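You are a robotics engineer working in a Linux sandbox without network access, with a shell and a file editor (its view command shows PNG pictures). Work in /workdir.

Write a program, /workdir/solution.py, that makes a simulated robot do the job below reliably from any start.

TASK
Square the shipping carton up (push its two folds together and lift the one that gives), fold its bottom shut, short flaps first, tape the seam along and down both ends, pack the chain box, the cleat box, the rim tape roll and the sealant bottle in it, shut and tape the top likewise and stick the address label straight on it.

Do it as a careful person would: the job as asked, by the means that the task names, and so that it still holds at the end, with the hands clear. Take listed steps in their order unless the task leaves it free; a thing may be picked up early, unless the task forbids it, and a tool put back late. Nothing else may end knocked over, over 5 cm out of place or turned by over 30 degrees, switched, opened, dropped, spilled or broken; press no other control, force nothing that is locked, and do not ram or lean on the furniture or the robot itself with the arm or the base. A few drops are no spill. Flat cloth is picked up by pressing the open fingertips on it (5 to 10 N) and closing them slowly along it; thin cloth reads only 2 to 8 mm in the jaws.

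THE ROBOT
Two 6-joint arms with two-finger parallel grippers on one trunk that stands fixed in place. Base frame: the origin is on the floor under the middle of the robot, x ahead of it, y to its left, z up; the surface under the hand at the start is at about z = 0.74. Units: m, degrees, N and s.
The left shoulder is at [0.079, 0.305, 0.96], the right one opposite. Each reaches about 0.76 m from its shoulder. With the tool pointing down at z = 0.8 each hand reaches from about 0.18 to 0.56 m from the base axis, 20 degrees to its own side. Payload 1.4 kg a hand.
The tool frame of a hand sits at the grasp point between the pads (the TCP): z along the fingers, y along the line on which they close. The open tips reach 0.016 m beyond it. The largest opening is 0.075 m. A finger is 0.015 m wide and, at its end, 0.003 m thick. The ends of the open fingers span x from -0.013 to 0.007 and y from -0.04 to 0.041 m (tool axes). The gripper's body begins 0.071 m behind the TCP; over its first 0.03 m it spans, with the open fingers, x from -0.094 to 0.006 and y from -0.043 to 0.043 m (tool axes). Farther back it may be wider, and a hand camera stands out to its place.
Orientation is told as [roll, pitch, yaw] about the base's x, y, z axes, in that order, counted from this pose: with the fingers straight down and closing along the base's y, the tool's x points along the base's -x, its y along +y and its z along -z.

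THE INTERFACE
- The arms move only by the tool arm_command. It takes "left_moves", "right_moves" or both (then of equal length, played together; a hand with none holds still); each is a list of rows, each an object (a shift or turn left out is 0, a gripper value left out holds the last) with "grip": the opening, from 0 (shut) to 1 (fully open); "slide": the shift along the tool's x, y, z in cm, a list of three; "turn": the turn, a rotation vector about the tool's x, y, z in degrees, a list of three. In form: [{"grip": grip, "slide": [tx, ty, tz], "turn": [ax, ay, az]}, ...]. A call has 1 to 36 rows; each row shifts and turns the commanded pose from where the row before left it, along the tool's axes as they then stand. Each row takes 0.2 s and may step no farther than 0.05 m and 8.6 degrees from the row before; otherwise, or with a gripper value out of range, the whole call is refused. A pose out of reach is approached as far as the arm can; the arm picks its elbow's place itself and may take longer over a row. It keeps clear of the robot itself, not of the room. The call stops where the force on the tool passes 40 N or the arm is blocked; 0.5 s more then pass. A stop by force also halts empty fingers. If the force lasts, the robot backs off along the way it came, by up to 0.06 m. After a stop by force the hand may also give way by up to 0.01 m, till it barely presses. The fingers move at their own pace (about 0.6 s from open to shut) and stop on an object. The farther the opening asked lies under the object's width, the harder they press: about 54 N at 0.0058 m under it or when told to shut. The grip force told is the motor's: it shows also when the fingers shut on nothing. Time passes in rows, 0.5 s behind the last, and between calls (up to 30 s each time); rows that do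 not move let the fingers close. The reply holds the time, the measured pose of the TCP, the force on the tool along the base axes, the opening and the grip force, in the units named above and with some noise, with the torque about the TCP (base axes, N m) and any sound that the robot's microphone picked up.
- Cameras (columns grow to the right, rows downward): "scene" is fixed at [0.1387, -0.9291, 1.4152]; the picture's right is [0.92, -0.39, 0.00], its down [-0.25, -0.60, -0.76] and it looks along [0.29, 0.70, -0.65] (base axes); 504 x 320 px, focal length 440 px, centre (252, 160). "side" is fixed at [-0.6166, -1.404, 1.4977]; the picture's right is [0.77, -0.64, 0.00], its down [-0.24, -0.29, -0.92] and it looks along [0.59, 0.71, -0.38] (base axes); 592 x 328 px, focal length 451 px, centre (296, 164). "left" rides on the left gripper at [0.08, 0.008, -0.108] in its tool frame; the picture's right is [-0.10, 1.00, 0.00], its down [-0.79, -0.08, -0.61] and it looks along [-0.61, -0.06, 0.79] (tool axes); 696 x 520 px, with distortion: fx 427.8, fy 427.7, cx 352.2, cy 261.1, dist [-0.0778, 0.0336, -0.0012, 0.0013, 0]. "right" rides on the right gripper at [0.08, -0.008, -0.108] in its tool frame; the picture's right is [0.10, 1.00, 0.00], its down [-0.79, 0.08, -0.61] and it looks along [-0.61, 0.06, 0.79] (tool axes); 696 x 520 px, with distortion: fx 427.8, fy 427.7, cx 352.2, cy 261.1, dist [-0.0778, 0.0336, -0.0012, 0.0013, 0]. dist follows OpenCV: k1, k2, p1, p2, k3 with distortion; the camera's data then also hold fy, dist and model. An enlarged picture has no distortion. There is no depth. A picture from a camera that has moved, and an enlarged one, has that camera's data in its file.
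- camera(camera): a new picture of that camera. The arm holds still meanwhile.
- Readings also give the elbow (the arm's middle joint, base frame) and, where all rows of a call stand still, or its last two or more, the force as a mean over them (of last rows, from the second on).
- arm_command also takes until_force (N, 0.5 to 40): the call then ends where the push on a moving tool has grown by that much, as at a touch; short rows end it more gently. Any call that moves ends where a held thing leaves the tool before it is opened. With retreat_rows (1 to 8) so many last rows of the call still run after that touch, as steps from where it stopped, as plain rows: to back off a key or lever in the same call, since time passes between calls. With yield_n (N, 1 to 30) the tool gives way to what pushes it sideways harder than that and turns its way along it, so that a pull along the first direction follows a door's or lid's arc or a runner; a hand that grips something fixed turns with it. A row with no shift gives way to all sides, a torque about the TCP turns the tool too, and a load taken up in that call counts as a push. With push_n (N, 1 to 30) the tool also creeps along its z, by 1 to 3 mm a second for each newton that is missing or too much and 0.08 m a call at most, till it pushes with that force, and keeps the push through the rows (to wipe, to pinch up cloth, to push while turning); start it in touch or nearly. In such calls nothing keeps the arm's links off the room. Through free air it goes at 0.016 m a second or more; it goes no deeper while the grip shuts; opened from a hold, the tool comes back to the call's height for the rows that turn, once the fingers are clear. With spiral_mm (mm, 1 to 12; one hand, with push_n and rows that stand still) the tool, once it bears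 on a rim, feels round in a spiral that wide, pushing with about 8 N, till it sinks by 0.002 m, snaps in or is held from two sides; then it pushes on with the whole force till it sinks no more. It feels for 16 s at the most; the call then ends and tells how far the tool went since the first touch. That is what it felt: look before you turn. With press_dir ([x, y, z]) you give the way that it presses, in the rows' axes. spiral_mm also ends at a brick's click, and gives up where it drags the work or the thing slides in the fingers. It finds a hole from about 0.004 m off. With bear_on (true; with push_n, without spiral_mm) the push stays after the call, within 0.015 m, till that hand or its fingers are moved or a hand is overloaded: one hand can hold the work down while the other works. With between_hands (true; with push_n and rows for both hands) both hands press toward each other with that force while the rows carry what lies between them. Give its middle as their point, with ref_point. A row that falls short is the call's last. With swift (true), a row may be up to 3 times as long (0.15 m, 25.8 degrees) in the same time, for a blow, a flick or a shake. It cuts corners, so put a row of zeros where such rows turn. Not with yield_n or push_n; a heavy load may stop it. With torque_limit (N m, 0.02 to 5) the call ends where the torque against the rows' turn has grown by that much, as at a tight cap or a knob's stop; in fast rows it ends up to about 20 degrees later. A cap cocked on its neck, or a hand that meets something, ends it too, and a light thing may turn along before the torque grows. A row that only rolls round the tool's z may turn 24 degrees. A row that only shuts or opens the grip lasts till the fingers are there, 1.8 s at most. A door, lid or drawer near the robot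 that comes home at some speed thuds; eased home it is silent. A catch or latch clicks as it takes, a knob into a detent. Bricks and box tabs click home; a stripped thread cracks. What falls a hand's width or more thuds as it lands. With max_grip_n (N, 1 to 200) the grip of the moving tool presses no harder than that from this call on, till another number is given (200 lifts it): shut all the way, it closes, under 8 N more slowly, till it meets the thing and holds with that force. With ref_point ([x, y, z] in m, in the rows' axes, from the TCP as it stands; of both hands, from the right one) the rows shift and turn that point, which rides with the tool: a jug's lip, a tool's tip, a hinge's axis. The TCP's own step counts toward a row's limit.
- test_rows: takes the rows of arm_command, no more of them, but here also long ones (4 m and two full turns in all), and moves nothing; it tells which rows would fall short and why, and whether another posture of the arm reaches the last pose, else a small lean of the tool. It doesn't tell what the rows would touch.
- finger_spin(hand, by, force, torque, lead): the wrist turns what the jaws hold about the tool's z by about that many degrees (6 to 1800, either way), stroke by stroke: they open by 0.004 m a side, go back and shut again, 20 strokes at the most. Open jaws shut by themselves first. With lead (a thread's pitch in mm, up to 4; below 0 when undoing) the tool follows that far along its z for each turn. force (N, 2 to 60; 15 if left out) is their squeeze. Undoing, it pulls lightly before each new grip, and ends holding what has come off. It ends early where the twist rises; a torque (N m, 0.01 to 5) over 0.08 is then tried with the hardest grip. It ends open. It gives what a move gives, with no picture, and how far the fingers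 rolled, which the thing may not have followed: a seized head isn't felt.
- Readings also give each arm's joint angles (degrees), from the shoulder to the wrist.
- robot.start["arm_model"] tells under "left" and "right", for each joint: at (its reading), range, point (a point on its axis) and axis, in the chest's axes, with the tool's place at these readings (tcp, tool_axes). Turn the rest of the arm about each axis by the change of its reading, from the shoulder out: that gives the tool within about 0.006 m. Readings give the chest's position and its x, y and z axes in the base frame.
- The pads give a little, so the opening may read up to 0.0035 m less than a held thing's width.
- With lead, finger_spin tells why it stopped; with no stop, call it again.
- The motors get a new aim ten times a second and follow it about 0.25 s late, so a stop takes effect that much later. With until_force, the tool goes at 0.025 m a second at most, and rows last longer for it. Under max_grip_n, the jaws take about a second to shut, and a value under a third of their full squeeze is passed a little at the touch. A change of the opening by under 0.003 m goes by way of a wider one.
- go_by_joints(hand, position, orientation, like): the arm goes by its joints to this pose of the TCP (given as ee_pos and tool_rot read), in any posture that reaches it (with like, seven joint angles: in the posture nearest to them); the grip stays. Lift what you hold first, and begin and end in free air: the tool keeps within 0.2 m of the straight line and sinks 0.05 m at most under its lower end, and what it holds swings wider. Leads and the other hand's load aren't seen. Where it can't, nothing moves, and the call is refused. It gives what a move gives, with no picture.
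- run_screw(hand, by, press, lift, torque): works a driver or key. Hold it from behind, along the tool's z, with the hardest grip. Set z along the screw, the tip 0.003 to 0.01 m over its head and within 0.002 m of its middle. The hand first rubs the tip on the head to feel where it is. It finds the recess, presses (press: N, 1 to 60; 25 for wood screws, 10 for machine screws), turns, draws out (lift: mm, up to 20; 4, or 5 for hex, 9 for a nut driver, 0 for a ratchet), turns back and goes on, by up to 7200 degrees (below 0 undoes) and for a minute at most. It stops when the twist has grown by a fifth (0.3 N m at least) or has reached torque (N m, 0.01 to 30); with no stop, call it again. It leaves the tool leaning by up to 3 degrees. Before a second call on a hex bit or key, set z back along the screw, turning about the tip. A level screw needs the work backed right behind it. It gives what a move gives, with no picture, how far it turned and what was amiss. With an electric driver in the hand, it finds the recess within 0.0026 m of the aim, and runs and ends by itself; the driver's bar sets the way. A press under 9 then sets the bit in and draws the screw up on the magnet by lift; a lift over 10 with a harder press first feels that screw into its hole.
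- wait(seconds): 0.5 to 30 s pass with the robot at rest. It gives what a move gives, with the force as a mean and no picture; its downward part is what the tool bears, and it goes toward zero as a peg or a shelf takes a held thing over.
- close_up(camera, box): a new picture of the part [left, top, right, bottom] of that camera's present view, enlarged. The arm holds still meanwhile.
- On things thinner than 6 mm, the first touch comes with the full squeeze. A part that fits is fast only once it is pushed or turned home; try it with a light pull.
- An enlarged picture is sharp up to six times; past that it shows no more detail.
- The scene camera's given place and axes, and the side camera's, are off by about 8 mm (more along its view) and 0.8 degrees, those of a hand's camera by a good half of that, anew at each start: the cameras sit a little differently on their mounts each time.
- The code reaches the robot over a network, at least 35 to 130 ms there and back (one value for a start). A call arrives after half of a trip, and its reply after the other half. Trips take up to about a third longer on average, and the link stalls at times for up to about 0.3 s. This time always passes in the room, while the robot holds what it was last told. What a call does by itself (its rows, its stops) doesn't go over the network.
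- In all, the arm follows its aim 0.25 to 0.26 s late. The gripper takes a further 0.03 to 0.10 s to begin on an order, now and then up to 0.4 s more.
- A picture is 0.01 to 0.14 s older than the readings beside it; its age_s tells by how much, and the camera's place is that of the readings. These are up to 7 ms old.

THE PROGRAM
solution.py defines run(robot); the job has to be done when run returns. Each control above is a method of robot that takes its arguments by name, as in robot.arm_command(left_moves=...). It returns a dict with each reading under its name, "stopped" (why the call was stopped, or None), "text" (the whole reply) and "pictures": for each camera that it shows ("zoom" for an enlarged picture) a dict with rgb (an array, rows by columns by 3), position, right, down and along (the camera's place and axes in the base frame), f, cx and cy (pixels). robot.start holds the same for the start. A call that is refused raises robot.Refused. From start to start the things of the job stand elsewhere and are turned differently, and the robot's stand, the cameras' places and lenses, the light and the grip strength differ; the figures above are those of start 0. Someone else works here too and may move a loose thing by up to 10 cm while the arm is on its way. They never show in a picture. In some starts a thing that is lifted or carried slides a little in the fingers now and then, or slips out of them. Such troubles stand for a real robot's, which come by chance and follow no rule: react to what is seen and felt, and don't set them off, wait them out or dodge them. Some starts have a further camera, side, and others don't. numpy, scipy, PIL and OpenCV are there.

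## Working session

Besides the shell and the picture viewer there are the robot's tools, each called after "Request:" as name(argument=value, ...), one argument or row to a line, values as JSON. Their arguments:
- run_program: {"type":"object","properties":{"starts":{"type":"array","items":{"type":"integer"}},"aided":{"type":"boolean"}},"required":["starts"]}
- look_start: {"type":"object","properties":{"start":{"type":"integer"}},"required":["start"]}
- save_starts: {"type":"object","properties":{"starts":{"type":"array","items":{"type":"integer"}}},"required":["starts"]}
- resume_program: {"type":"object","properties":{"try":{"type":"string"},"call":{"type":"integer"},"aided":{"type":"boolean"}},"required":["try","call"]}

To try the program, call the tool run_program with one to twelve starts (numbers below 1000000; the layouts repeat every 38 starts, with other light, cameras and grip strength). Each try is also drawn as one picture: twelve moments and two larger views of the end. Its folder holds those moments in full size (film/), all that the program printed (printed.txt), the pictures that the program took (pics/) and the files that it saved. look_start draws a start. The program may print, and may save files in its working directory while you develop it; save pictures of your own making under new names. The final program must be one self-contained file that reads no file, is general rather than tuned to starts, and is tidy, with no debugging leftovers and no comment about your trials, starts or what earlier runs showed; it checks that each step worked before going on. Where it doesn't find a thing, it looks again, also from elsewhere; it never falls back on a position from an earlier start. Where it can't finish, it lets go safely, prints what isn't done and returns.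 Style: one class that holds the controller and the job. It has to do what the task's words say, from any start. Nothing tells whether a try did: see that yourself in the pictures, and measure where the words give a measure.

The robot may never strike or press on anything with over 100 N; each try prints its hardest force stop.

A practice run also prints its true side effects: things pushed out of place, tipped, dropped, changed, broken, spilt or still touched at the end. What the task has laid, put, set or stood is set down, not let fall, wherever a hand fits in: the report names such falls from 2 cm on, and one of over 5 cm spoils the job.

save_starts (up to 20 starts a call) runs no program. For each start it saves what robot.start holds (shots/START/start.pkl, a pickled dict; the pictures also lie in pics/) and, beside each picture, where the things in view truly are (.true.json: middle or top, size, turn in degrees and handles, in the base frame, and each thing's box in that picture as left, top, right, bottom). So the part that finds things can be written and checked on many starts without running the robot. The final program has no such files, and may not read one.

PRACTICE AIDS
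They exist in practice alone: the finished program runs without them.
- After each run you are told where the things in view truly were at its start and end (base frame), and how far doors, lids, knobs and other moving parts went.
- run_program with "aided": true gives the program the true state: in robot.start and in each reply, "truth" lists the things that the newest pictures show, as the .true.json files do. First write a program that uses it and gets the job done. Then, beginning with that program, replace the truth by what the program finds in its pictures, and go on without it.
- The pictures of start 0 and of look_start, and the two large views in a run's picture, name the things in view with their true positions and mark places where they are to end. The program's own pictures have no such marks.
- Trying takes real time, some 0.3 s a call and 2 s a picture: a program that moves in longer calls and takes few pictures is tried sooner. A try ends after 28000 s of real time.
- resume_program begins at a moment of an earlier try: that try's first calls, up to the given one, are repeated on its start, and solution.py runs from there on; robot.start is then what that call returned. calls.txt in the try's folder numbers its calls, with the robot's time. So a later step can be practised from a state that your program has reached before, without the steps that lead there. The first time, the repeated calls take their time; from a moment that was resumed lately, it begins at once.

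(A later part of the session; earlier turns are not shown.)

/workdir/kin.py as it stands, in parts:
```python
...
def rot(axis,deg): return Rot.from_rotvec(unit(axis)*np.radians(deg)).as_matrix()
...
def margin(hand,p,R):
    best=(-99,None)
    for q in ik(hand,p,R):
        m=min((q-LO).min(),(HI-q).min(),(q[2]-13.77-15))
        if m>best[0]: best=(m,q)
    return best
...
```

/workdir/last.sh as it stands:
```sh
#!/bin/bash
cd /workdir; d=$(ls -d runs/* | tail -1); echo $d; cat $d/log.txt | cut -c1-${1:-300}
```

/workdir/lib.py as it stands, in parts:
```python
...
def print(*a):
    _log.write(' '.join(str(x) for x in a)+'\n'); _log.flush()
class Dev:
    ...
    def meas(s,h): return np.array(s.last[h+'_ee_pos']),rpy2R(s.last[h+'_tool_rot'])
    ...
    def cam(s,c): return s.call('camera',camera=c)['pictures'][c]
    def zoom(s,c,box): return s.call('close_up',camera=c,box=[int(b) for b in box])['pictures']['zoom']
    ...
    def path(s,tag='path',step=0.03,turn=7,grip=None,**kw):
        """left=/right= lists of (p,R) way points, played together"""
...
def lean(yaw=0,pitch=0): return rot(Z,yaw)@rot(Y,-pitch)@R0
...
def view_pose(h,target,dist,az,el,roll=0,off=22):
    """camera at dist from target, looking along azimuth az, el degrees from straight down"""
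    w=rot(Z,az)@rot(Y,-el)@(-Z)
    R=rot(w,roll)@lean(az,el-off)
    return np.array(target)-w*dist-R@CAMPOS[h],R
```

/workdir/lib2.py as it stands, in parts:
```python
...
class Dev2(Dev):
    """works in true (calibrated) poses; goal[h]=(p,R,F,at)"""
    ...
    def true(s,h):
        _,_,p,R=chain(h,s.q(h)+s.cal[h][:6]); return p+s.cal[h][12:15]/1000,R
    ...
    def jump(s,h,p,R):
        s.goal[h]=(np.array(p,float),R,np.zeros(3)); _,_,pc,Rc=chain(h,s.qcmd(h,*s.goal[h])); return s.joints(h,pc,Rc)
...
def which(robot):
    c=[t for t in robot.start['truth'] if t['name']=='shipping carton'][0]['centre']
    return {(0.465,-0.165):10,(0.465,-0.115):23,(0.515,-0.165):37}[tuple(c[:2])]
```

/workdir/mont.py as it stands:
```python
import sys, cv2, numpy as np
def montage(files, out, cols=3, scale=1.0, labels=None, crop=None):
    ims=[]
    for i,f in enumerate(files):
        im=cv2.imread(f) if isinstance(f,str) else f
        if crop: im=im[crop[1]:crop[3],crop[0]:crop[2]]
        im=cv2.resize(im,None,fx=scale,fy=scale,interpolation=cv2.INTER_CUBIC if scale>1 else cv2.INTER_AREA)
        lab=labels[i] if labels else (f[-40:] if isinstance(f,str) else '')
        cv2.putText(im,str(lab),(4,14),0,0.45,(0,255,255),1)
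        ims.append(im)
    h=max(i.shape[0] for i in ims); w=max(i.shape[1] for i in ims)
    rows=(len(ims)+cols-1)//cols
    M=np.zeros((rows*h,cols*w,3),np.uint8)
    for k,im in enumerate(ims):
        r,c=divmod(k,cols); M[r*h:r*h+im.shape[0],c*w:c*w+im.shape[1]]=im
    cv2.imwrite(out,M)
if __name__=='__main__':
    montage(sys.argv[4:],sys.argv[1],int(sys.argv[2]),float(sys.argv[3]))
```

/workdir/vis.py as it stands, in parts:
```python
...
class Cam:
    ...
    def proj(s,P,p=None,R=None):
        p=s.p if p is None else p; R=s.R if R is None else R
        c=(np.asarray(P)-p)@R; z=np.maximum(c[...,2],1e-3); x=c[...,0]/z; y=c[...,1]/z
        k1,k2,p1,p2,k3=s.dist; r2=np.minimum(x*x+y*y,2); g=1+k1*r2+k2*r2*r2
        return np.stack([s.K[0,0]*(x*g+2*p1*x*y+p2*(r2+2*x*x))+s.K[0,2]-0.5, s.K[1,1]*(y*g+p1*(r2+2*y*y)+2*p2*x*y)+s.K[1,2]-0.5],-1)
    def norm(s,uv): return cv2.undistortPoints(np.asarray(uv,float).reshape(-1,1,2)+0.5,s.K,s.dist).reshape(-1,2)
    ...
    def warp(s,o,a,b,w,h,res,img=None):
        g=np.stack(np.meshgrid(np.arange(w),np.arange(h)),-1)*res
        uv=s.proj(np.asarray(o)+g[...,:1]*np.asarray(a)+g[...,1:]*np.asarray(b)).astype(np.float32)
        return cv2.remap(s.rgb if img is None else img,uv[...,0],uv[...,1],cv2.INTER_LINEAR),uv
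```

```bash
cd /workdir
cat vis.py; cat study3.py | head -70; python3 -c "
import pickle,numpy as np
np.set_printoptions(precision=2,suppress=True,linewidth=200)
print(pickle.load(open('tmp/calib.pkl','rb')))"
```

```text
import cv2, numpy as np
from kin import *
class Cam:
    def __init__(s,pic):
        s.rgb=pic['rgb']; s.p=np.array(pic['position'],float)
        R=np.column_stack([pic['right'],pic['down'],pic['along']]); s.R=Rot.from_matrix(R).as_matrix()
        s.K=np.array([[pic['f'],0,pic['cx']],[0,pic.get('fy',pic['f']),pic['cy']],[0,0,1.]]); s.dist=np.array(pic.get('dist',np.zeros(5)),float)
    def proj(s,P,p=None,R=None):
        p=s.p if p is None else p; R=s.R if R is None else R
        c=(np.asarray(P)-p)@R; z=np.maximum(c[...,2],1e-3); x=c[...,0]/z; y=c[...,1]/z
        k1,k2,p1,p2,k3=s.dist; r2=np.minimum(x*x+y*y,2); g=1+k1*r2+k2*r2*r2
        return np.stack([s.K[0,0]*(x*g+2*p1*x*y+p2*(r2+2*x*x))+s.K[0,2]-0.5, s.K[1,1]*(y*g+p1*(r2+2*y*y)+2*p2*x*y)+s.K[1,2]-0.5],-1)
    def norm(s,uv): return cv2.undistortPoints(np.asarray(uv,float).reshape(-1,1,2)+0.5,s.K,s.dist).reshape(-1,2)
    def rays(s,uv):
        n=s.norm(uv); return np.column_stack([n,np.ones(len(n))])@s.R.T
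    def onz(s,uv,z):
        d=s.rays(uv); return s.p+d*((z-s.p[2])/d[:,2])[:,None]
    def warp(s,o,a,b,w,h,res,img=None):
        g=np.stack(np.meshgrid(np.arange(w),np.arange(h)),-1)*res
        uv=s.proj(np.asarray(o)+g[...,:1]*np.asarray(a)+g[...,1:]*np.asarray(b)).astype(np.float32)
        return cv2.remap(s.rgb if img is None else img,uv[...,0],uv[...,1],cv2.INTER_LINEAR),uv
import pickle
from kin import *
exec(open('study2.py').read().split("def build")[0].split("h,r=D[0]")[0]); exec("def grav"+open('study2.py').read().split("def grav")[1].split("def build")[0])
def build(T,mode):
    rows=[];ys=[];qp=None;lam=None
    for h,r,p0,R0_,p1,R1,sd in T:
        q=np.delete(r[h+'_joint angles'],2); P,A,p,R=chain(h,q); g=grav(P,A,p,R)
        J=np.vstack([np.cross(A,p0-P).T,A.T])*np.pi/180
        M=np.block([[R0_*0.001,np.zeros((3,3))],[np.zeros((3,3)),R0_*np.pi/180]])
        cols=[J,M]; lam=[2]*6+[4]*3+[.5]*3
        tr=lambda *v: np.vstack([np.array(v).T*0.001,np.zeros((3,len(v)))])
        if 'g' in mode: cols.append((J*g)[:,1:5]); lam+=[.3,.3,1,1]
        if 'B' in mode: cols.append(tr(*np.eye(3))); lam+=[5]*3
        if 'T' in mode: cols.append(np.vstack([np.cross(np.eye(3)[:2],p0-P[0]).T,np.eye(3)[:2].T])*np.pi/180); lam+=[1]*2
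        if 'L' in mode: cols.append(tr(unit(P[2]-P[1]),unit(P[3]-P[2]),unit(P[4]-P[3]),A[1])); lam+=[5]*4
        if 'b' in mode: cols.append(J*np.sign(q-qp) if qp is not None else J*0); lam+=[.3]*6
        if 'l' in mode: cols.append(J*(q-[0,0,100,50,90,0])/100); lam+=[1]*6
        qp=q
        y=np.concatenate([p1-p0,Rot.from_matrix(R1@R0_.T).as_rotvec()])
        w=np.array([1000]*3+[300]*3)/max(1,sd[:3].max()*1000/0.8)
        rows.append(np.hstack(cols)*w[:,None]); ys.append(y*w)
    return np.vstack(rows),np.concatenate(ys),1/np.array(lam)
for mode in ('','g','B','T','L','b','l','BT','BTL','gBTL'):
    s=[];xs=[]
    for n,h,T in D:
        A,y,lam=build(T,mode); w=np.ones(len(y))
        for _ in range(9):
            x=np.linalg.solve((A*w[:,None]).T@A+np.diag(lam**2),(A*w[:,None]).T@y); r=y-A@x; e=np.sqrt((r.reshape(-1,6)**2).mean(1)); w=np.repeat(1/(1+(e/1.5)**2),6)
        s.append(np.median(e)); xs.append(x)
        if mode=='': print(n,h,np.round(e,1))
    print(mode,np.array(s))
    if mode in ('','BTL','B'): print(np.round(xs,1))
{37: {'left': array([ 0.22,  0.39, -0.43,  3.21,  1.44, -4.38,  1.36,  3.  ,  9.44, -0.01, -0.09,  0.24, 11.96, -2.64, -4.27]), 'right': array([ 0.34,  0.53, -0.15,  2.39,  1.33, -0.14, -2.91, -3.64, -2.19,  0.03,  0.23,  0.29, 11.98,  1.26,  0.14])}, 23: {'left': array([-0.04,  0.14,  0.27, -1.47, -0.3 ,  4.34, -1.69,  0.52,  1.27, -0.15,  0.19, -0.15, -5.13,  4.08,  0.12]), 'right': array([ 0.03,  0.51,  0.23,  0.63, -0.07, -2.27, -1.76,  3.49,  0.35, -0.31,  0.38,  0.19,  4.05,  1.76,  1.99])}, 10: {'left': array([-0.23,  0.11,  0.44, -1.56, -1.03,  2.22, -1.14, -1.77,  4.1 , -0.24,  0.57,  0.31, -3.68,  4.12,  0.27]), 'right': array([ 0.18,  0.7 , -0.59,  0.3 ,  0.28, -0.17, -1.49,  5.97, -0.42, -0.71,  0.28,  0.28, -1.02, -0.24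,  1.95])}}
```

```bash
cd /workdir && cat > tmp/t1.py <<'EOF'
import json,glob,numpy as np
for s in range(38):
    T={}
    for f in glob.glob(f'shots/{s}/pics/*.true.json'):
        for t in json.load(open(f))['things']: T[t['name']]=t
    c=T['shipping carton']; g=T.get('red tape gun'); l=T.get('address label'); k=T.get('carton leaflet')
    o='%2d c %s %4.0f'%(s,c['centre'][:2],c['yaw'])
    if l: o+=' | lab %s %4.0f'%(l['centre'][:2],l['yaw'])
    if k: o+=' | card %s %4.0f'%(k['centre'][:2],k['yaw'])
    if g:
        h=np.array(g['handles'][0]) if 'handles' in g else np.array(g['centre']); d=h[:2]-[.06,-.3]
        o+=' | gun %s %4.0f h %s az %.0f r %.2f'%(g['centre'][:2],g['yaw'],h[:2],np.degrees(np.arctan2(d[1],d[0])),np.hypot(*d))
    print(o)
EOF
python3 tmp/t1.py
```

```text
 0 c [0.452, -0.319] -104 | lab [0.527, 0.068] -111
 1 c [0.395, -0.124] -103 | lab [0.602, 0.159] -106
 2 c [0.458, -0.077] -105 | lab [0.54, 0.21]  -90
 3 c [0.473, -0.172]  -99 | lab [0.637, 0.163] -114
 4 c [0.466, -0.256]  -96 | lab [0.558, -0.011]  -94
 5 c [0.394, -0.13] -114 | lab [0.524, 0.183] -114
 6 c [0.441, -0.19]  -87 | lab [0.557, 0.165] -118
 7 c [0.473, -0.26]  -95 | lab [0.593, -0.004]  -89
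 8 c [0.522, -0.163] -109 | lab [0.715, 0.129]  -83
 9 c [0.48, -0.177] -104 | lab [0.541, 0.026]  -76
10 c [0.465, -0.165]  -90 | lab [0.54, 0.11]  -90
11 c [0.401, -0.127]  -95 | lab [0.506, 0.151]  -89
12 c [0.417, -0.301]  -84 | lab [0.478, 0.15] -118
13 c [0.474, -0.215] -115 | lab [0.492, 0.196] -104
14 c [0.422, -0.195]  -70 | lab [0.595, 0.156]  -88
15 c [0.473, -0.178]  -61 | lab [0.69, 0.113]  -87
16 c [0.483, -0.189]  -74 | lab [0.639, 0.088]  -62
17 c [0.5, -0.32] -103 | lab [0.597, 0.064]  -74
18 c [0.514, -0.25] -113 | lab [0.648, 0.07]  -96
19 c [0.499, -0.289] -107 | lab [0.658, 0.0]  -94
20 c [0.517, -0.172] -105 | lab [0.628, 0.12]  -66
21 c [0.44, -0.218]  -89 | lab [0.59, 0.06]  -90
22 c [0.423, -0.178] -109 | lab [0.415, 0.194]  -75
23 c [0.465, -0.115]  -90 | lab [0.54, 0.16]  -90
24 c [0.426, -0.168]  -96 | lab [0.526, 0.061]  -95
25 c [0.438, -0.292]  -86 | lab [0.548, 0.072]  -82
26 c [0.515, -0.065]  -90 | lab [0.59, 0.21]  -90
27 c [0.481, -0.263]  -92 | lab [0.722, 0.013]  -83
28 c [0.545, -0.236]  -89 | lab [0.525, 0.09]  -78
29 c [0.492, -0.177]  -74 | lab [0.705, 0.097]  -58
30 c [0.425, -0.241]  -84 | lab [0.625, 0.093] -106
31 c [0.382, -0.18]  -90 | lab [0.62, 0.003]  -86
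32 c [0.455, -0.196]  -72 | lab [0.564, 0.171]  -74
33 c [0.46, -0.219] -101 | lab [0.473, 0.157] -101
34 c [0.34, -0.13]  -82 | lab [0.501, 0.145]  -87
35 c [0.495, -0.159]  -96 | lab [0.632, 0.059]  -79
36 c [0.522, -0.125]  -87 | lab [0.59, 0.21]  -90
37 c [0.515, -0.165]  -90 | lab [0.59, 0.11]  -90
```

```bash
cd /workdir && cat > tmp/t2.py <<'EOF'
import sys; sys.path.insert(0,'/workdir')
import pickle,cv2,numpy as np
from vis import *
from mont import montage
ims=[]
for s in range(38):
    S=pickle.load(open(f'shots/{s}/start.pkl','rb'))['pictures']
    best=None
    cs=[Cam(S[k]) for k in ('scene','side')]
    out=[]
    for c in cs:
        im,uv=c.warp([0.85,0.45,0.755],[0,-1,0],[-1,0,0],310,190,0.004); out.append(im)
    m=out[0].sum(2)==0
    a=out[0].copy(); a[m]=out[1][m]
    a=a[...,::-1].copy()
    for b in ((0.06,0.3),(0.06,-0.3)):
        cv2.circle(a,(int((0.45-b[1])/0.004),int((0.85-b[0])/0.004)),int(0.49/0.004),(0,255,0),1)
    ims.append(a)
montage(ims,'tmp/m.png',6,1.0,labels=list(range(38)))
EOF
python3 tmp/t2.py
```

```text
(no output)
```

View /workdir/tmp/m.png

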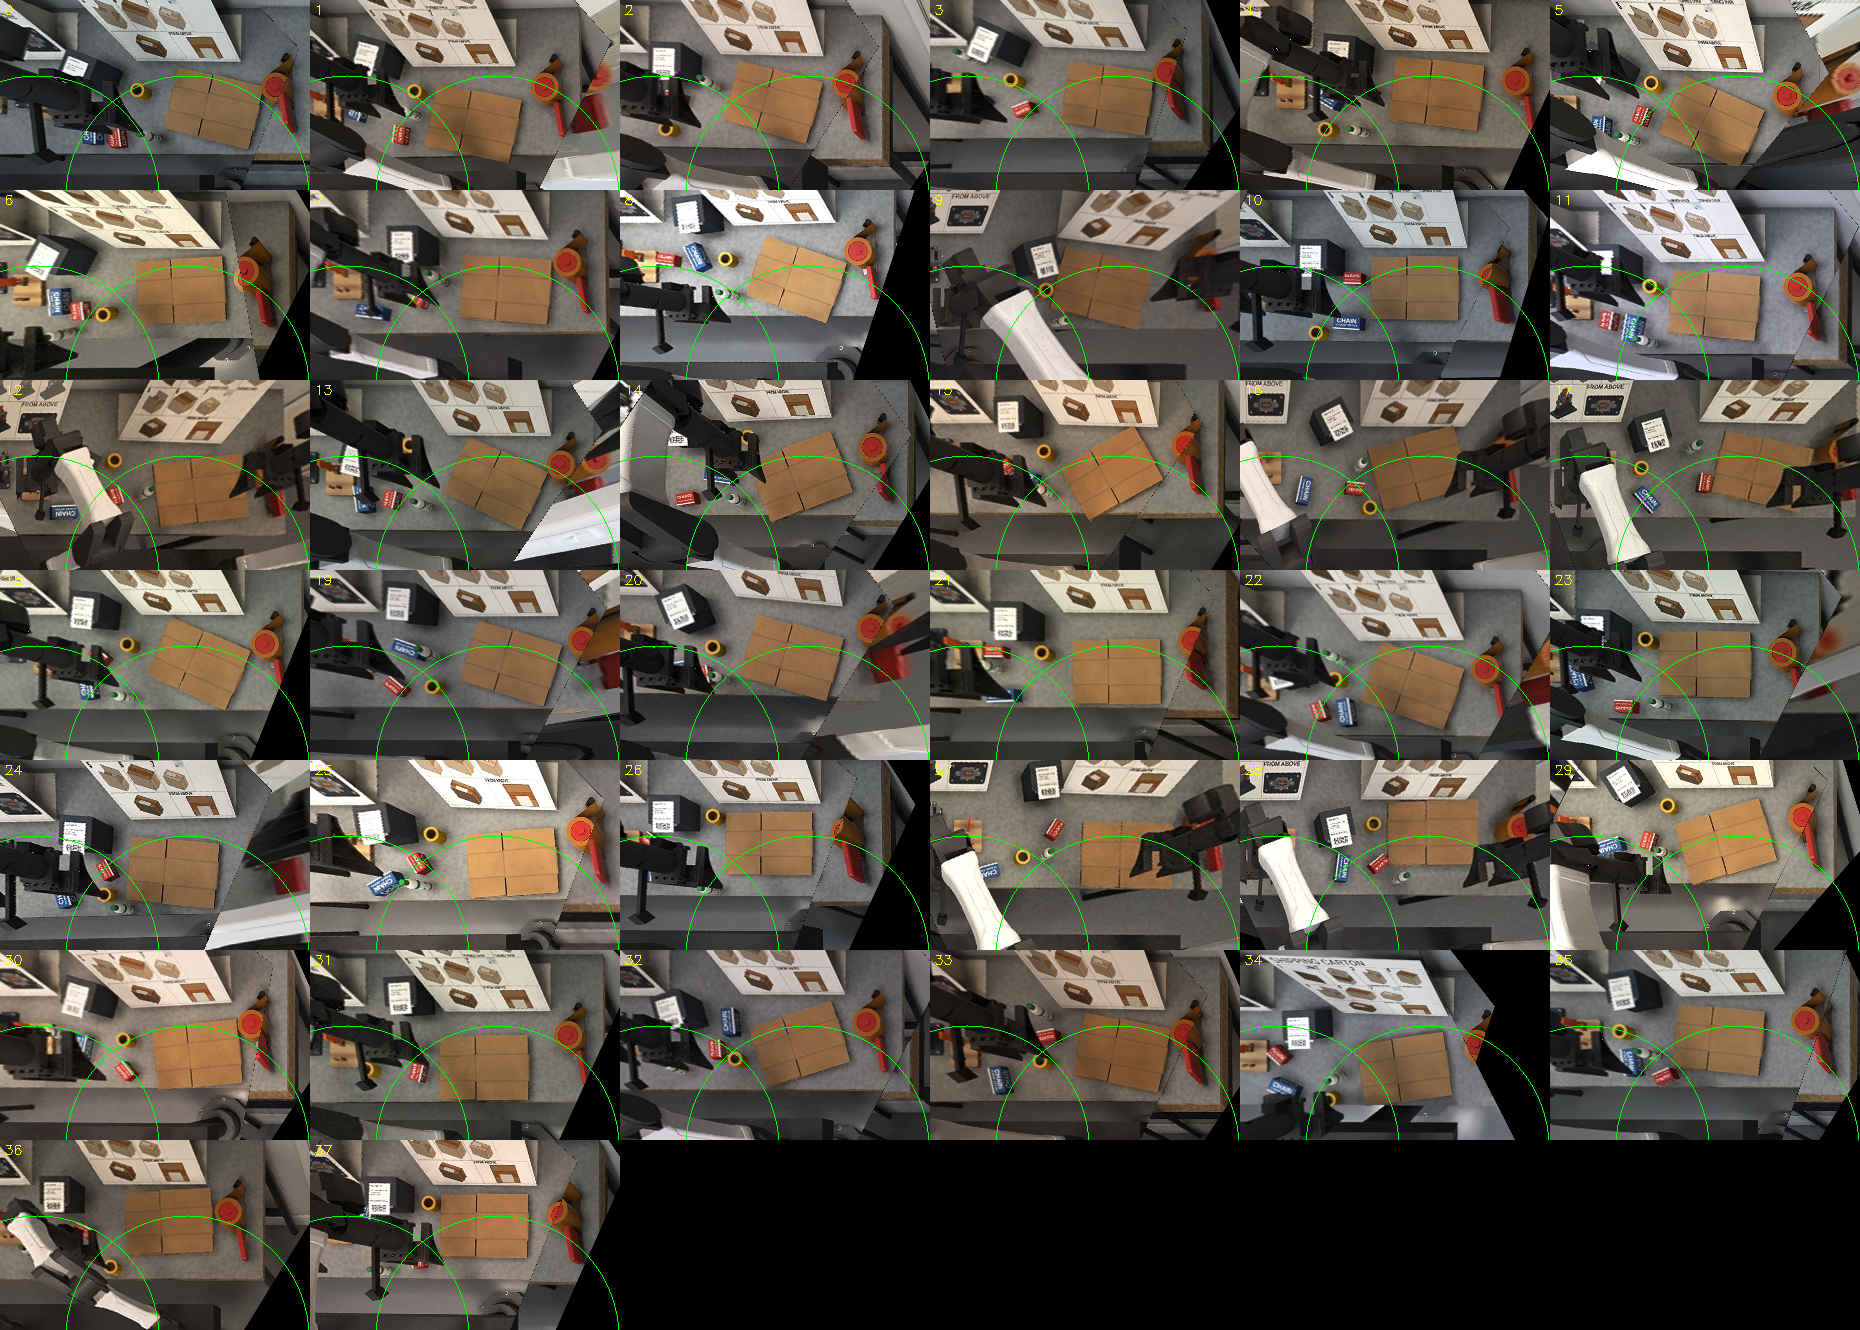

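```bash
cd /workdir && cat >> lib2.py <<'EOF'
def true_cam(d,h,pic):
    """copy of a hand picture with the calibrated pose"""
    p,R=d.meas(h); pt,Rt=d.true(h); c=d.cal[h]
    Rc=np.column_stack([pic['right'],pic['down'],pic['along']])
    o=R.T@(np.array(pic['position'])-p)+c[6:9]/1000; Q=Rt@Rot.from_rotvec(np.radians(c[9:12])).as_matrix()@R.T@Rc
    out=dict(pic); out.update(position=pt+Rt@o,right=Q[:,0],down=Q[:,1],along=Q[:,2]); return out
def look_at(d,h,p,size=0.2,keep=None):
    """zoom of the hand camera at a true point"""
    from vis import Cam
    pic=true_cam(d,h,d.cam(h)); c=Cam(pic); u,v=c.proj(np.array(p)); w=min(pic['f']*size/np.linalg.norm(c.p-p)/2,347); hh=w*520/696
    u=np.clip(u,w,696-w); v=np.clip(v,hh,520-hh)
    z=true_cam(d,h,d.zoom(h,[u-w,v-hh,u+w,v+hh]))
    if keep is not None: keep+= [pic,z]
    return z
EOF
cat > solution.py <<'EOF'
import sys; sys.path.insert(0,'/workdir')
from lib2 import *
from lib import print
def run(robot):
    st=which(robot); d=Dev2(robot,st); keep=[]
    g=np.array([.56,-.585,.78])
    for dist,az,el,roll in ((0.3,-30,25,0),(0.3,-10,55,0),(0.3,-55,55,0),(0.33,-75,65,0)):
        best=max((margin('right',*view_pose('right',g,dist,az,el,r))[0]-abs(r)*0.05,r) for r in range(-180,180,15))
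        print(best)
        d.jump('right',*view_pose('right',g,dist,az,el,best[1])); look_at(d,'right',[.62,-.6,.78],0.2,keep)
    print(d.truth.get('red tape gun'))
    pickle.dump(keep,open('keep.pkl','wb'))
EOF
python3 - <<'EOF'
import os; os.chdir('/workdir/tmp')
import sys; sys.path.insert(0,'/workdir')
from lib import *
import builtins
g=np.array([.56,-.585,.78])
for dist,az,el,roll in ((0.3,-30,25,0),(0.3,-10,55,0),(0.3,-55,55,0),(0.33,-75,65,0)):
    best=max((margin('right',*view_pose('right',g,dist,az,el,r))[0]-abs(r)*0.05,r) for r in range(-180,180,15))
    builtins.print(best,view_pose('right',g,dist,az,el,best[1])[0])
H=np.array([.44,-.606,.775])
for lam in (-40,-20,0,20,35):
    builtins.print(lam,[ (yw,np.round(margin('right',H,lean(yw+180,-lam))[0]) ) for yw in (10,0,-10,-20)],np.round(margin('right',H,lean(190,-lam))[1]))
EOF
```

```text
(np.float64(32.81530182430913), -90) [ 0.5084 -0.5163  0.9306]
(np.float64(63.35805819520624), -30) [ 0.4413 -0.5399  0.8981]
(np.float64(65.31395830320153), 30) [ 0.483  -0.4923  0.9046]
(np.float64(46.45625429721042), 15) [ 0.5159 -0.4244  0.8959]AttributeError: 'NoneType' object has no attribute 'rint'

The above exception was the direct cause of the following exception:

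Traceback (most recent call last):
  File "<stdin>", line 11, in <module>
TypeError: loop of ufunc does not support argument 0 of type NoneType which has no callable rint method
```

```bash
cd /workdir/tmp && python3 - <<'EOF'
import sys; sys.path.insert(0,'/workdir')
from lib import *
import builtins
for H in ([.44,-.606,.775],[.38,-.58,.775],[.42,-.68,.775]):
  builtins.print(H)
  for lam in (-40,-20,0,20,35):
    q=margin('right',H,lean(190,-lam))[1]
    builtins.print(lam,[int(margin('right',H,lean(yw+180,-lam))[0]) for yw in (10,0,-10,-20)],q if q is None else np.round(q))
EOF
```

```text
[0.44, -0.606, 0.775]
-40 [-99, -99, -99, -99] None
-20 [-16, -25, -35, -44] [-37.  69.  43.  82. 105. 134.]
0 [-9, -19, -30, -41] [-43.  53.  75.  52.  90. 127.]
20 [-4, -16, -28, -39] [-49.  47.  93.  29.  73. 123.]
35 [-4, -16, -28, -40] [-53.  48. 102.  13.  59. 122.]
[0.38, -0.58, 0.775]
-40 [-25, -33, -40, -99] [-34.  70.  48.  94. 117. 143.]
-20 [-14, -23, -33, -42] [-40.  51.  78.  64. 105. 132.]
0 [-5, -16, -27, -38] [-46.  41.  98.  41.  90. 124.]
20 [0, -12, -24, -36] [-53.  38. 111.  22.  72. 118.]
35 [1, -11, -24, -36] [-58.  40. 117.   7.  58. 116.]
[0.42, -0.68, 0.775]
-40 [-99, -99, -99, -99] None
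-20 [-99, -99, -99, -99] None
0 [-1, -11, -22, -32] [-51.  64.  55.  62.  90. 119.]
20 [3, -8, -19, -31] [-56.  57.  74.  41.  72. 115.]
35 [4, -8, -20, -32] [-60.  57.  82.  28.  57. 114.]
```

Request:
run_program(
  starts=[37],
  aided=true,
)

```text
start 37: the program ran to its end; ended at 5 s after 12 calls; force stops 0; side effects: none; picture: runs/016_start37/film.png
truly, at the start (base frame, m): shipping carton middle [0.515, -0.165, 0.742], turned -90.0 degrees; chain box middle [0.539, 0.225, 0.754], turned -13.0 degrees; shipping carton inside top [0.468, -0.165, 0.818], turned -90.0 degrees; cleat box middle [0.376, 0.013, 0.753], turned -174.0 degrees; rim tape roll middle [0.598, -0.029, 0.753], turned -8.0 degrees; sealant bottle middle [0.329, 0.147, 0.777], turned -115.0 degrees; address label middle [0.59, 0.11, 0.815], turned -90.0 degrees; shipping carton front bottom flap middle [0.424, -0.165, 0.742], turned to 0.0 degrees (shut 90.0, open 0.0); shipping carton left bottom flap middle [0.428, -0.135, 0.748], turned to 0.0 degrees (shut 90.0, open 0.0); shipping carton back bottom flap middle [0.424, -0.315, 0.751], turned to 0.0 degrees (shut 90.0, open 0.0); shipping carton right bottom flap middle [0.428, -0.345, 0.744], turned to -0.0 degrees (shut 90.0, open 0.0); shipping carton left wall middle [0.515, -0.135, 0.748], turned to 2.0 degrees (shut 90.0, open 0.0); shipping carton back wall middle [0.515, -0.315, 0.751], turned to 178.0 degrees (shut 90.0, open 0.0); shipping carton right wall middle [0.515, -0.345, 0.744], turned to 2.0 degrees (shut 90.0, open 0.0); pad pin middle [0.465, 0.348, 0.766], turned 14.0 degrees; shipping carton left top flap middle [0.602, -0.135, 0.748], turned to 0.0 degrees (shut 90.0, open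 0.0)
truly, at the end (base frame, m): shipping carton middle [0.515, -0.165, 0.742], turned -90.0 degrees; chain box middle [0.539, 0.225, 0.754], turned -13.0 degrees; shipping carton inside top [0.468, -0.165, 0.818], turned -90.0 degrees; cleat box middle [0.376, 0.013, 0.753], turned -174.0 degrees; rim tape roll middle [0.598, -0.029, 0.753], turned -8.0 degrees; sealant bottle middle [0.329, 0.147, 0.777], turned -115.0 degrees; address label middle [0.59, 0.11, 0.815], turned -90.0 degrees; shipping carton right wall middle [0.515, -0.345, 0.744], turned to 2.0 degrees (shut 90.0, open 0.0); shipping carton back wall middle [0.515, -0.315, 0.751], turned to 178.0 degrees (shut 90.0, open 0.0); shipping carton right bottom flap middle [0.428, -0.345, 0.744], turned to -0.0 degrees (shut 90.0, open 0.0); shipping carton right top flap middle [0.602, -0.345, 0.744], turned to -0.0 degrees (shut 90.0, open 0.0); red tape gun middle [0.509, -0.576, 0.769], turned 10.0 degrees; shipping carton back bottom flap middle [0.424, -0.315, 0.751], turned to 0.0 degrees (shut 90.0, open 0.0); shipping carton back top flap middle [0.606, -0.315, 0.751], turned to 0.0 degrees (shut 90.0, open 0.0); shipping carton front bottom flap middle [0.424, -0.165, 0.742], turned to 0.0 degrees (shut 90.0, open 0.0); shipping carton left wall middle [0.515, -0.135, 0.748], turned to 2.0 degrees (shut 90.0, open 0.0)
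truly, parts that move: shipping carton front bottom flap turns from 90 (shut) to 0 (open) degrees: 0 at the start, 0 to 0 on the way, 0 at the end; shipping carton left bottom flap turns from 90 (shut) to 0 (open) degrees: 0 at the start, 0 to 0 on the way, 0 at the end; shipping carton back bottom flap turns from 90 (shut) to 0 (open) degrees: 0 at the start, 0 to 0 on the way, 0 at the end; shipping carton right bottom flap turns from 90 (shut) to 0 (open) degrees: -0 at the start, -0 to -0 on the way, -0 at the end; shipping carton left wall turns from 90 (shut) to 0 (open) degrees: 2 at the start, 2 to 2 on the way, 2 at the end; shipping carton back wall turns from 90 (shut) to 0 (open) degrees: 178 at the start, 178 to 178 on the way, 178 at the end; shipping carton right wall turns from 90 (shut) to 0 (open) degrees: 2 at the start, 2 to 2 on the way, 2 at the end; shipping carton left top flap turns from 90 (shut) to 0 (open) degrees: 0 at the start, 0 to 0 on the way, 0 at the end
```

```bash
cd /workdir && ./last.sh 400; d=$(ls -d runs/* | tail -1); python3 mont.py tmp/m.png 3 0.9 $(ls $d/pics/*.png | grep -v 000_)
```

```text
runs/016_start37
(np.float64(32.81530182430913), -90)
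[1 1s] joints | r [ 0.513 -0.524  0.919] e[ 0 -1  3] a1 F[0 0 0] w75
(np.float64(63.35805819520624), -30)
[4 3s] joints | r [ 0.453 -0.544  0.885] e[ 0  0 -2] a0 F[0 0 1] w75
(np.float64(65.31395830320153), 30)
[7 4s] joints | r [ 0.491 -0.501  0.893] e[0 0 0] a0 F[0 0 0] w75
(np.float64(46.45625429721042), 15)
[10 5s] joints | r [ 0.521 -0.435  0.887] e[1 2 1] a0 F[ 0  0 -1] w75
{'name': 'red tape gun', 'centre': [0.509, -0.576, 0.769], 'size': [0.307, 0.125, 0.058], 'yaw': 10.0, 'tilt': 0, 'foot_top_z': [0.74, 0.798], 'handles': [[0.42, -0.609, 0.769]]}
```

View /workdir/tmp/m.png

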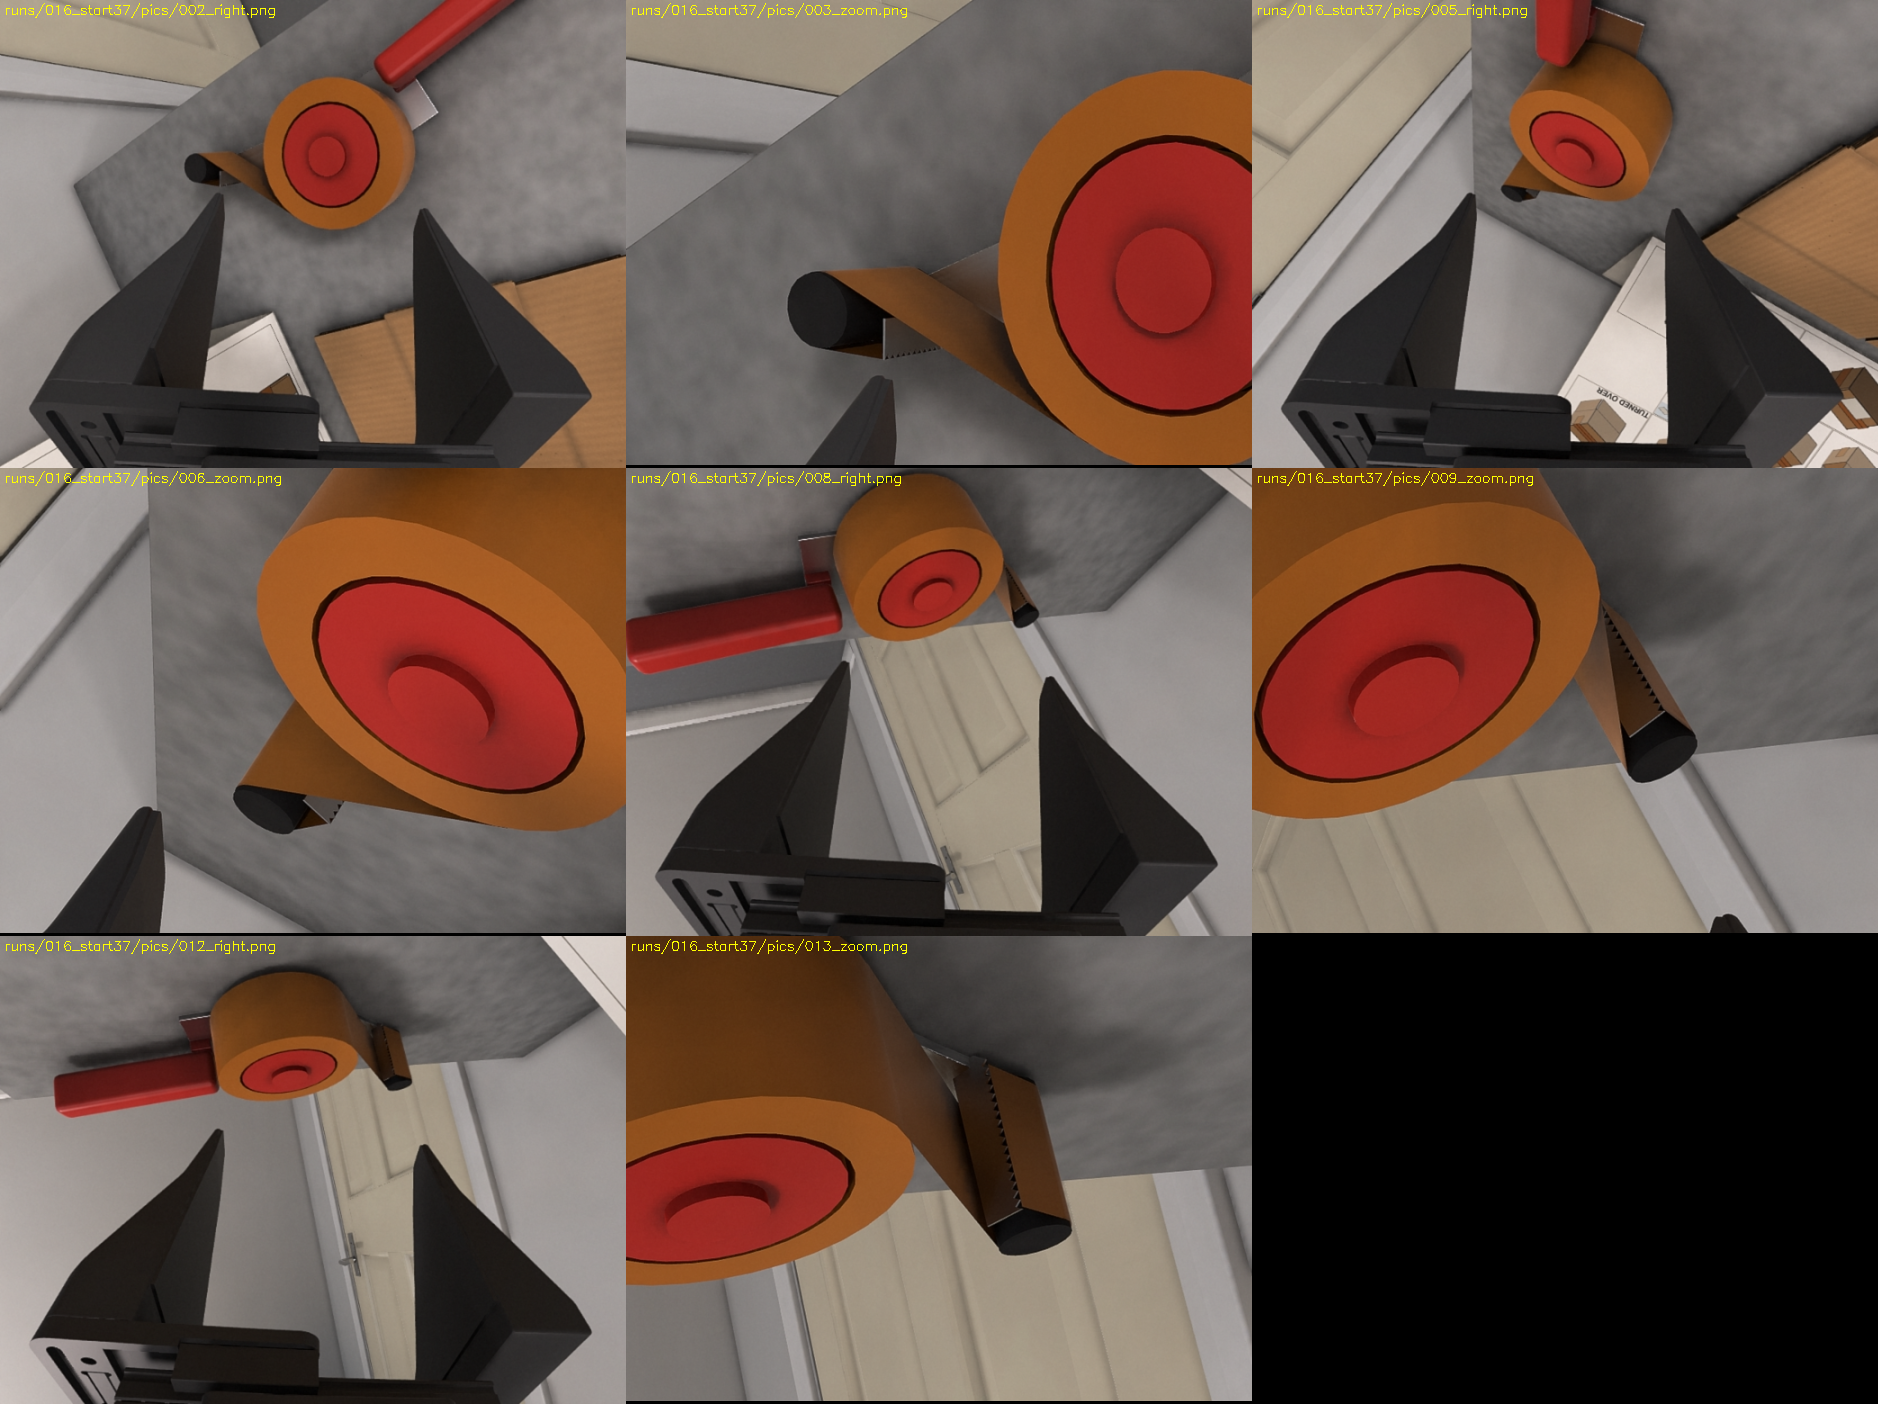

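```bash
cd /workdir && cat > tmp/t3.py <<'EOF'
import sys; sys.path.insert(0,'/workdir')
import pickle,cv2,numpy as np
from vis import *
from mont import montage
K=pickle.load(open('runs/016_start37/keep.pkl','rb'))
G=rot([0,0,1],10); o=np.array([.509,-.576,0])
ims=[]
for k,z in ((0,.794),(0,.783),(4,.794),(4,.783),(1,.794),(0,.742)):
    c=Cam(K[k]); res=0.0004
    im,_=c.warp(o+G@[-.17,.08,z],G[:,0],-G[:,1],850,400,res); im=im[...,::-1].copy()
    for i in range(-16,17,2):
        u=int((i/100+.17)/res); cv2.line(im,(u,0),(u,400),(255,255,255) if i==0 else (90,160,90),1); cv2.putText(im,str(i),(u+2,395),0,.4,(0,255,255))
    for j in range(-6,8,2):
        v=int((.08-j/100)/res); cv2.line(im,(0,v),(850,v),(255,255,255) if j==0 else (90,160,90),1); cv2.putText(im,str(j),(2,v-2),0,.4,(0,255,255))
    ims.append(im)
montage(ims,'tmp/m.png',2,1.0,labels=['0 .794','0 .783','4 .794','4 .783','1 .794','0 .742'])
EOF
python3 tmp/t3.py
```

```text
(no output)
```

View /workdir/tmp/m.png

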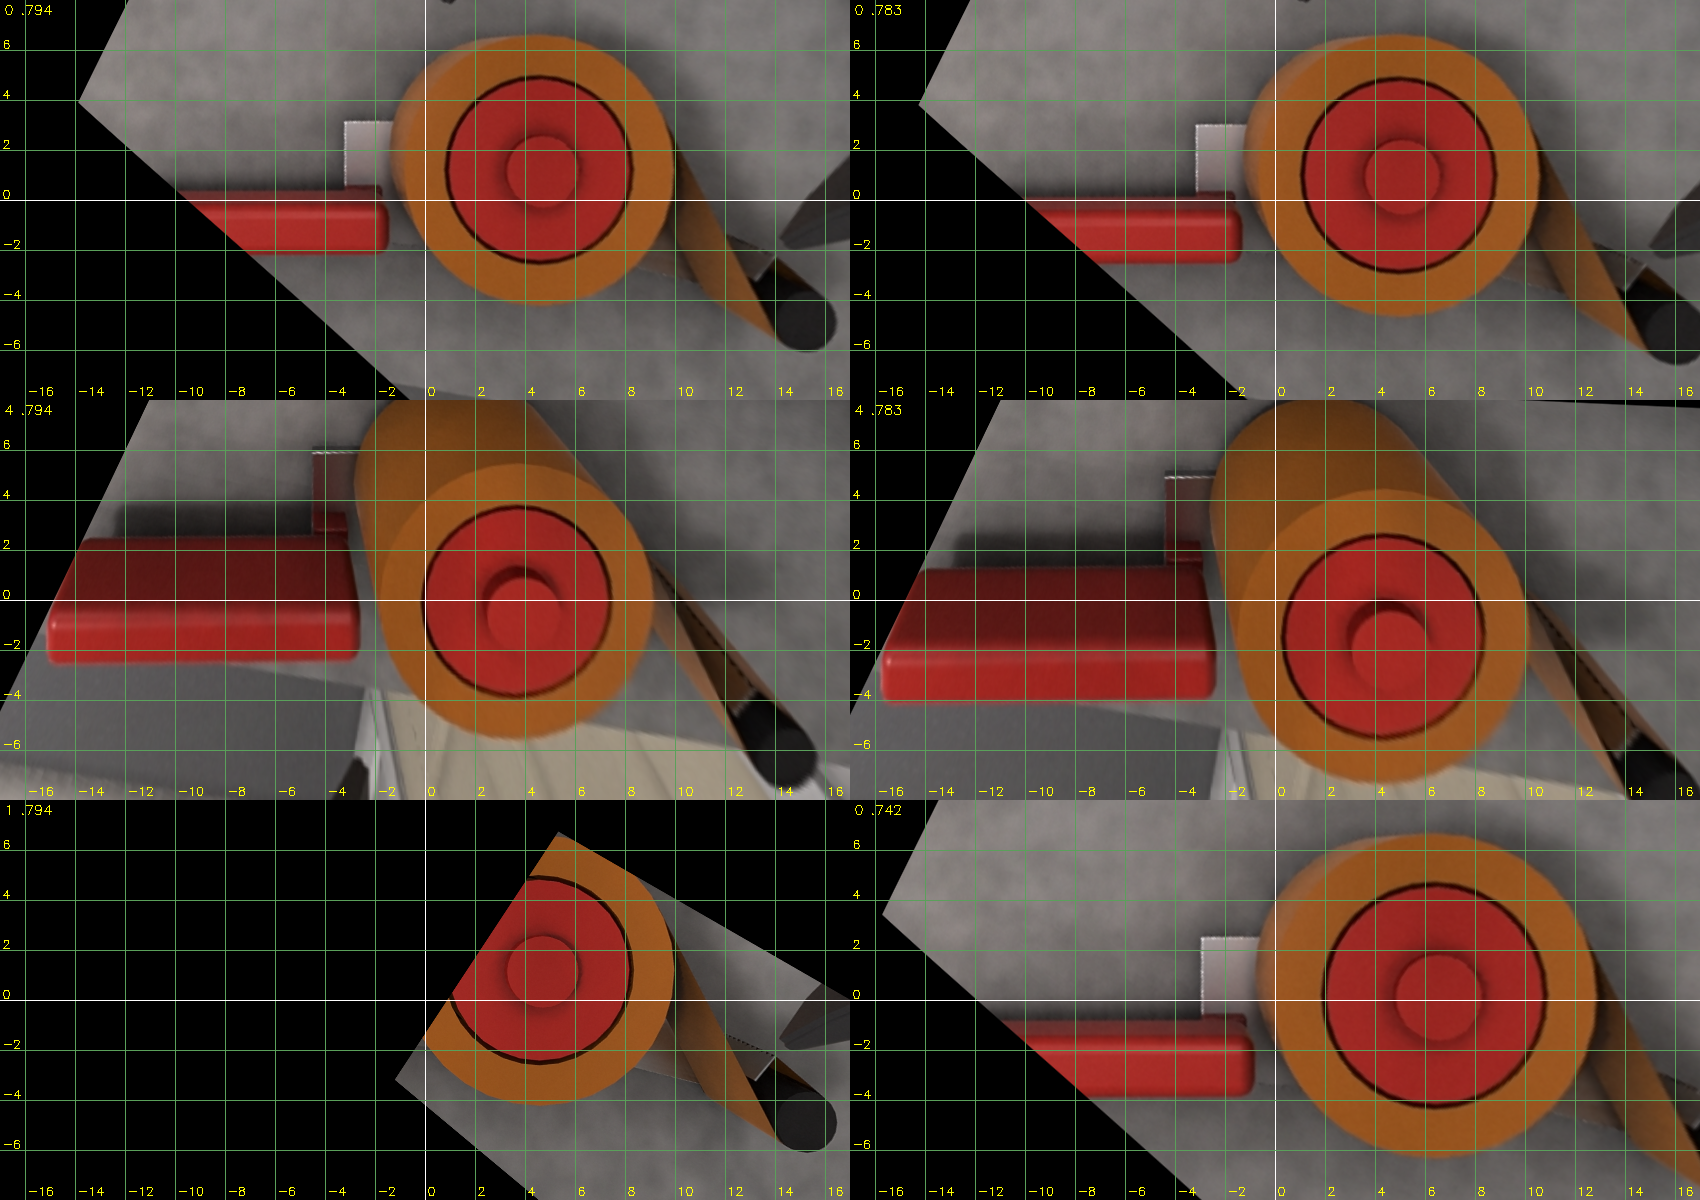

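```bash
cd /workdir
cat >> lib2.py <<'EOF'
ROLLER=np.array([.1415,-.051,0]); 
def gunR(d,alpha):
    a=np.radians(alpha); d=np.asarray(d,float); gx=-np.cos(a)*Z-np.sin(a)*d; gy=-np.cos(a)*d+np.sin(a)*Z
    return np.column_stack([gx,gy,np.cross(gx,gy)])
def gun_tool(roller,G,hold):
    return np.asarray(roller)+G@(hold[0]-ROLLER), G@hold[1]
def azv(a): return np.array([np.cos(np.radians(a)),np.sin(np.radians(a)),0])
EOF
cd tmp; cat > t4.py <<'EOF'
import sys; sys.path.insert(0,'/workdir')
from lib2 import *
from builtins import print
for top in (.852,.924):
 for c in ([.42,-.15],):
  for name,hold in [('nat%d'%l,(np.array([-.07,-.017,0]),lean(0,l))) for l in (0,20,35,50)]+[('rol%d'%l,(np.array([-.07,-.017,0]),lean(180,-l))) for l in (0,20,35)]:
    row=[]
    for az in range(0,360,15):
        d=azv(az); C=np.array([*c,top]); m=99
        for s,z,al in ((-.12,-.04,20),(-.12,.012,25),(0,.012,40),(.12,.012,50),(.12,-.05,50),(.135,-.06,20)):
            m=min(m,margin('right',*gun_tool(C+d*s+Z*z,gunR(d,al),hold))[0])
        row.append('%3d'%m)
    print(top,c,'%-6s'%name,' '.join(row))
print(' '*26,' '.join('%3d'%a for a in range(0,360,15)))
EOF
python3 t4.py
```

```text
0.852 [0.42, -0.15] nat0   -99 -99 -99 -99 -42 -42 -42 -42 -42 -42 -47 -97 -71 -99 -99 -99 -99 -99 -99 -99 -99 -99 -99 -99
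0.852 [0.42, -0.15] nat20  -99 -99 -99 -99 -99 -99 -50 -41 -40 -46 -35 -15   4 -15 -99 -99 -99 -99 -99 -99 -99 -99 -99 -99
0.852 [0.42, -0.15] nat35  -99 -99 -99 -99 -99 -99 -99 -60 -59 -53 -36 -16   4 -11 -99 -99 -99 -99 -99 -99 -99 -99 -99 -99
0.852 [0.42, -0.15] nat50  -99 -99 -99 -99 -99 -99 -99 -51 -59 -61 -58 -38 -10  -9 -13 -99 -99 -99 -99 -99 -99 -99 -99 -99
0.852 [0.42, -0.15] rol0   -99 -99 -99 -99 -99  13  16  18  16   9  -3 -12 -74 -99 -99 -99 -99 -99 -99 -99 -99 -99 -99 -99
0.852 [0.42, -0.15] rol20  -99 -99 -99 -99 -99 -99   4  18  25  29  12   0 -17 -46 -99 -99 -99 -99 -99 -99 -99 -99 -99 -99
0.852 [0.42, -0.15] rol35  -99 -99 -99 -99 -99 -99 -99   3  23  28  28  12  -4 -25 -50 -99 -99 -99 -99 -99 -99 -99 -99 -99
0.924 [0.42, -0.15] nat0   -99 -99 -99 -99 -38 -36 -38 -42 -42 -42 -40 -39 -99 -99 -99 -99 -99 -99 -99 -99 -99 -99 -99 -99
0.924 [0.42, -0.15] nat20  -99 -99 -99 -99 -99 -99 -50 -41 -49 -46 -35 -15  10 -99 -99 -99 -99 -99 -99 -99 -99 -99 -99 -99
0.924 [0.42, -0.15] nat35  -99 -99 -99 -99 -99 -99 -99 -60 -59 -53 -36 -16  19 -29 -99 -99 -99 -99 -99 -99 -99 -99 -99 -99
0.924 [0.42, -0.15] nat50  -99 -99 -99 -99 -99 -99 -99 -99 -59 -61 -58 -38   5 -25 -99 -99 -99 -99 -99 -99 -99 -99 -99 -99
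0.924 [0.42, -0.15] rol0   -99 -99 -99 -99 -99  13  21  30  33  22   8   4 -90 -99 -99 -99 -99 -99 -99 -99 -99 -99 -99 -99
0.924 [0.42, -0.15] rol20  -99 -99 -99 -99 -99 -99 -99  18  25  34  25  16   0 -99 -99 -99 -99 -99 -99 -99 -99 -99 -99 -99
0.924 [0.42, -0.15] rol35  -99 -99 -99 -99 -99 -99 -99 -99  23  28  34  28   9 -99 -99 -99 -99 -99 -99 -99 -99 -99 -99 -99
                             0  15  30  45  60  75  90 105 120 135 150 165 180 195 210 225 240 255 270 285 300 315 330 345
```

```bash
cd /workdir/tmp; cat > t4.py <<'EOF'
import sys; sys.path.insert(0,'/workdir')
from lib2 import *
from builtins import print
hold=(np.array([-.07,-.017,0]),lean(180,-25))
for az in (90,105,120,135,150,165,180):
    d=azv(az); C=np.array([.49,-.3,.7645])
    print(az,[int(margin('right',*gun_tool(C+d*s,gunR(d,al),hold))[0]) for s,al in ((-.06,35),(-.06,0),(.06,35),(.06,0),(.06,-30),(.06,-55),(.06,-70))])
EOF
python3 t4.py
```

```text
90 [40, 45, 41, 42, 41, 32, 21]
105 [32, 55, 37, 42, 39, 21, 14]
120 [29, 42, 24, 45, 28, 14, 7]
135 [30, 31, 15, 37, 21, -99, -99]
150 [35, 24, 15, 26, -99, -99, -99]
165 [20, -99, 14, 12, -99, -99, -99]
180 [-28, -99, -50, -23, -99, -99, -99]
```

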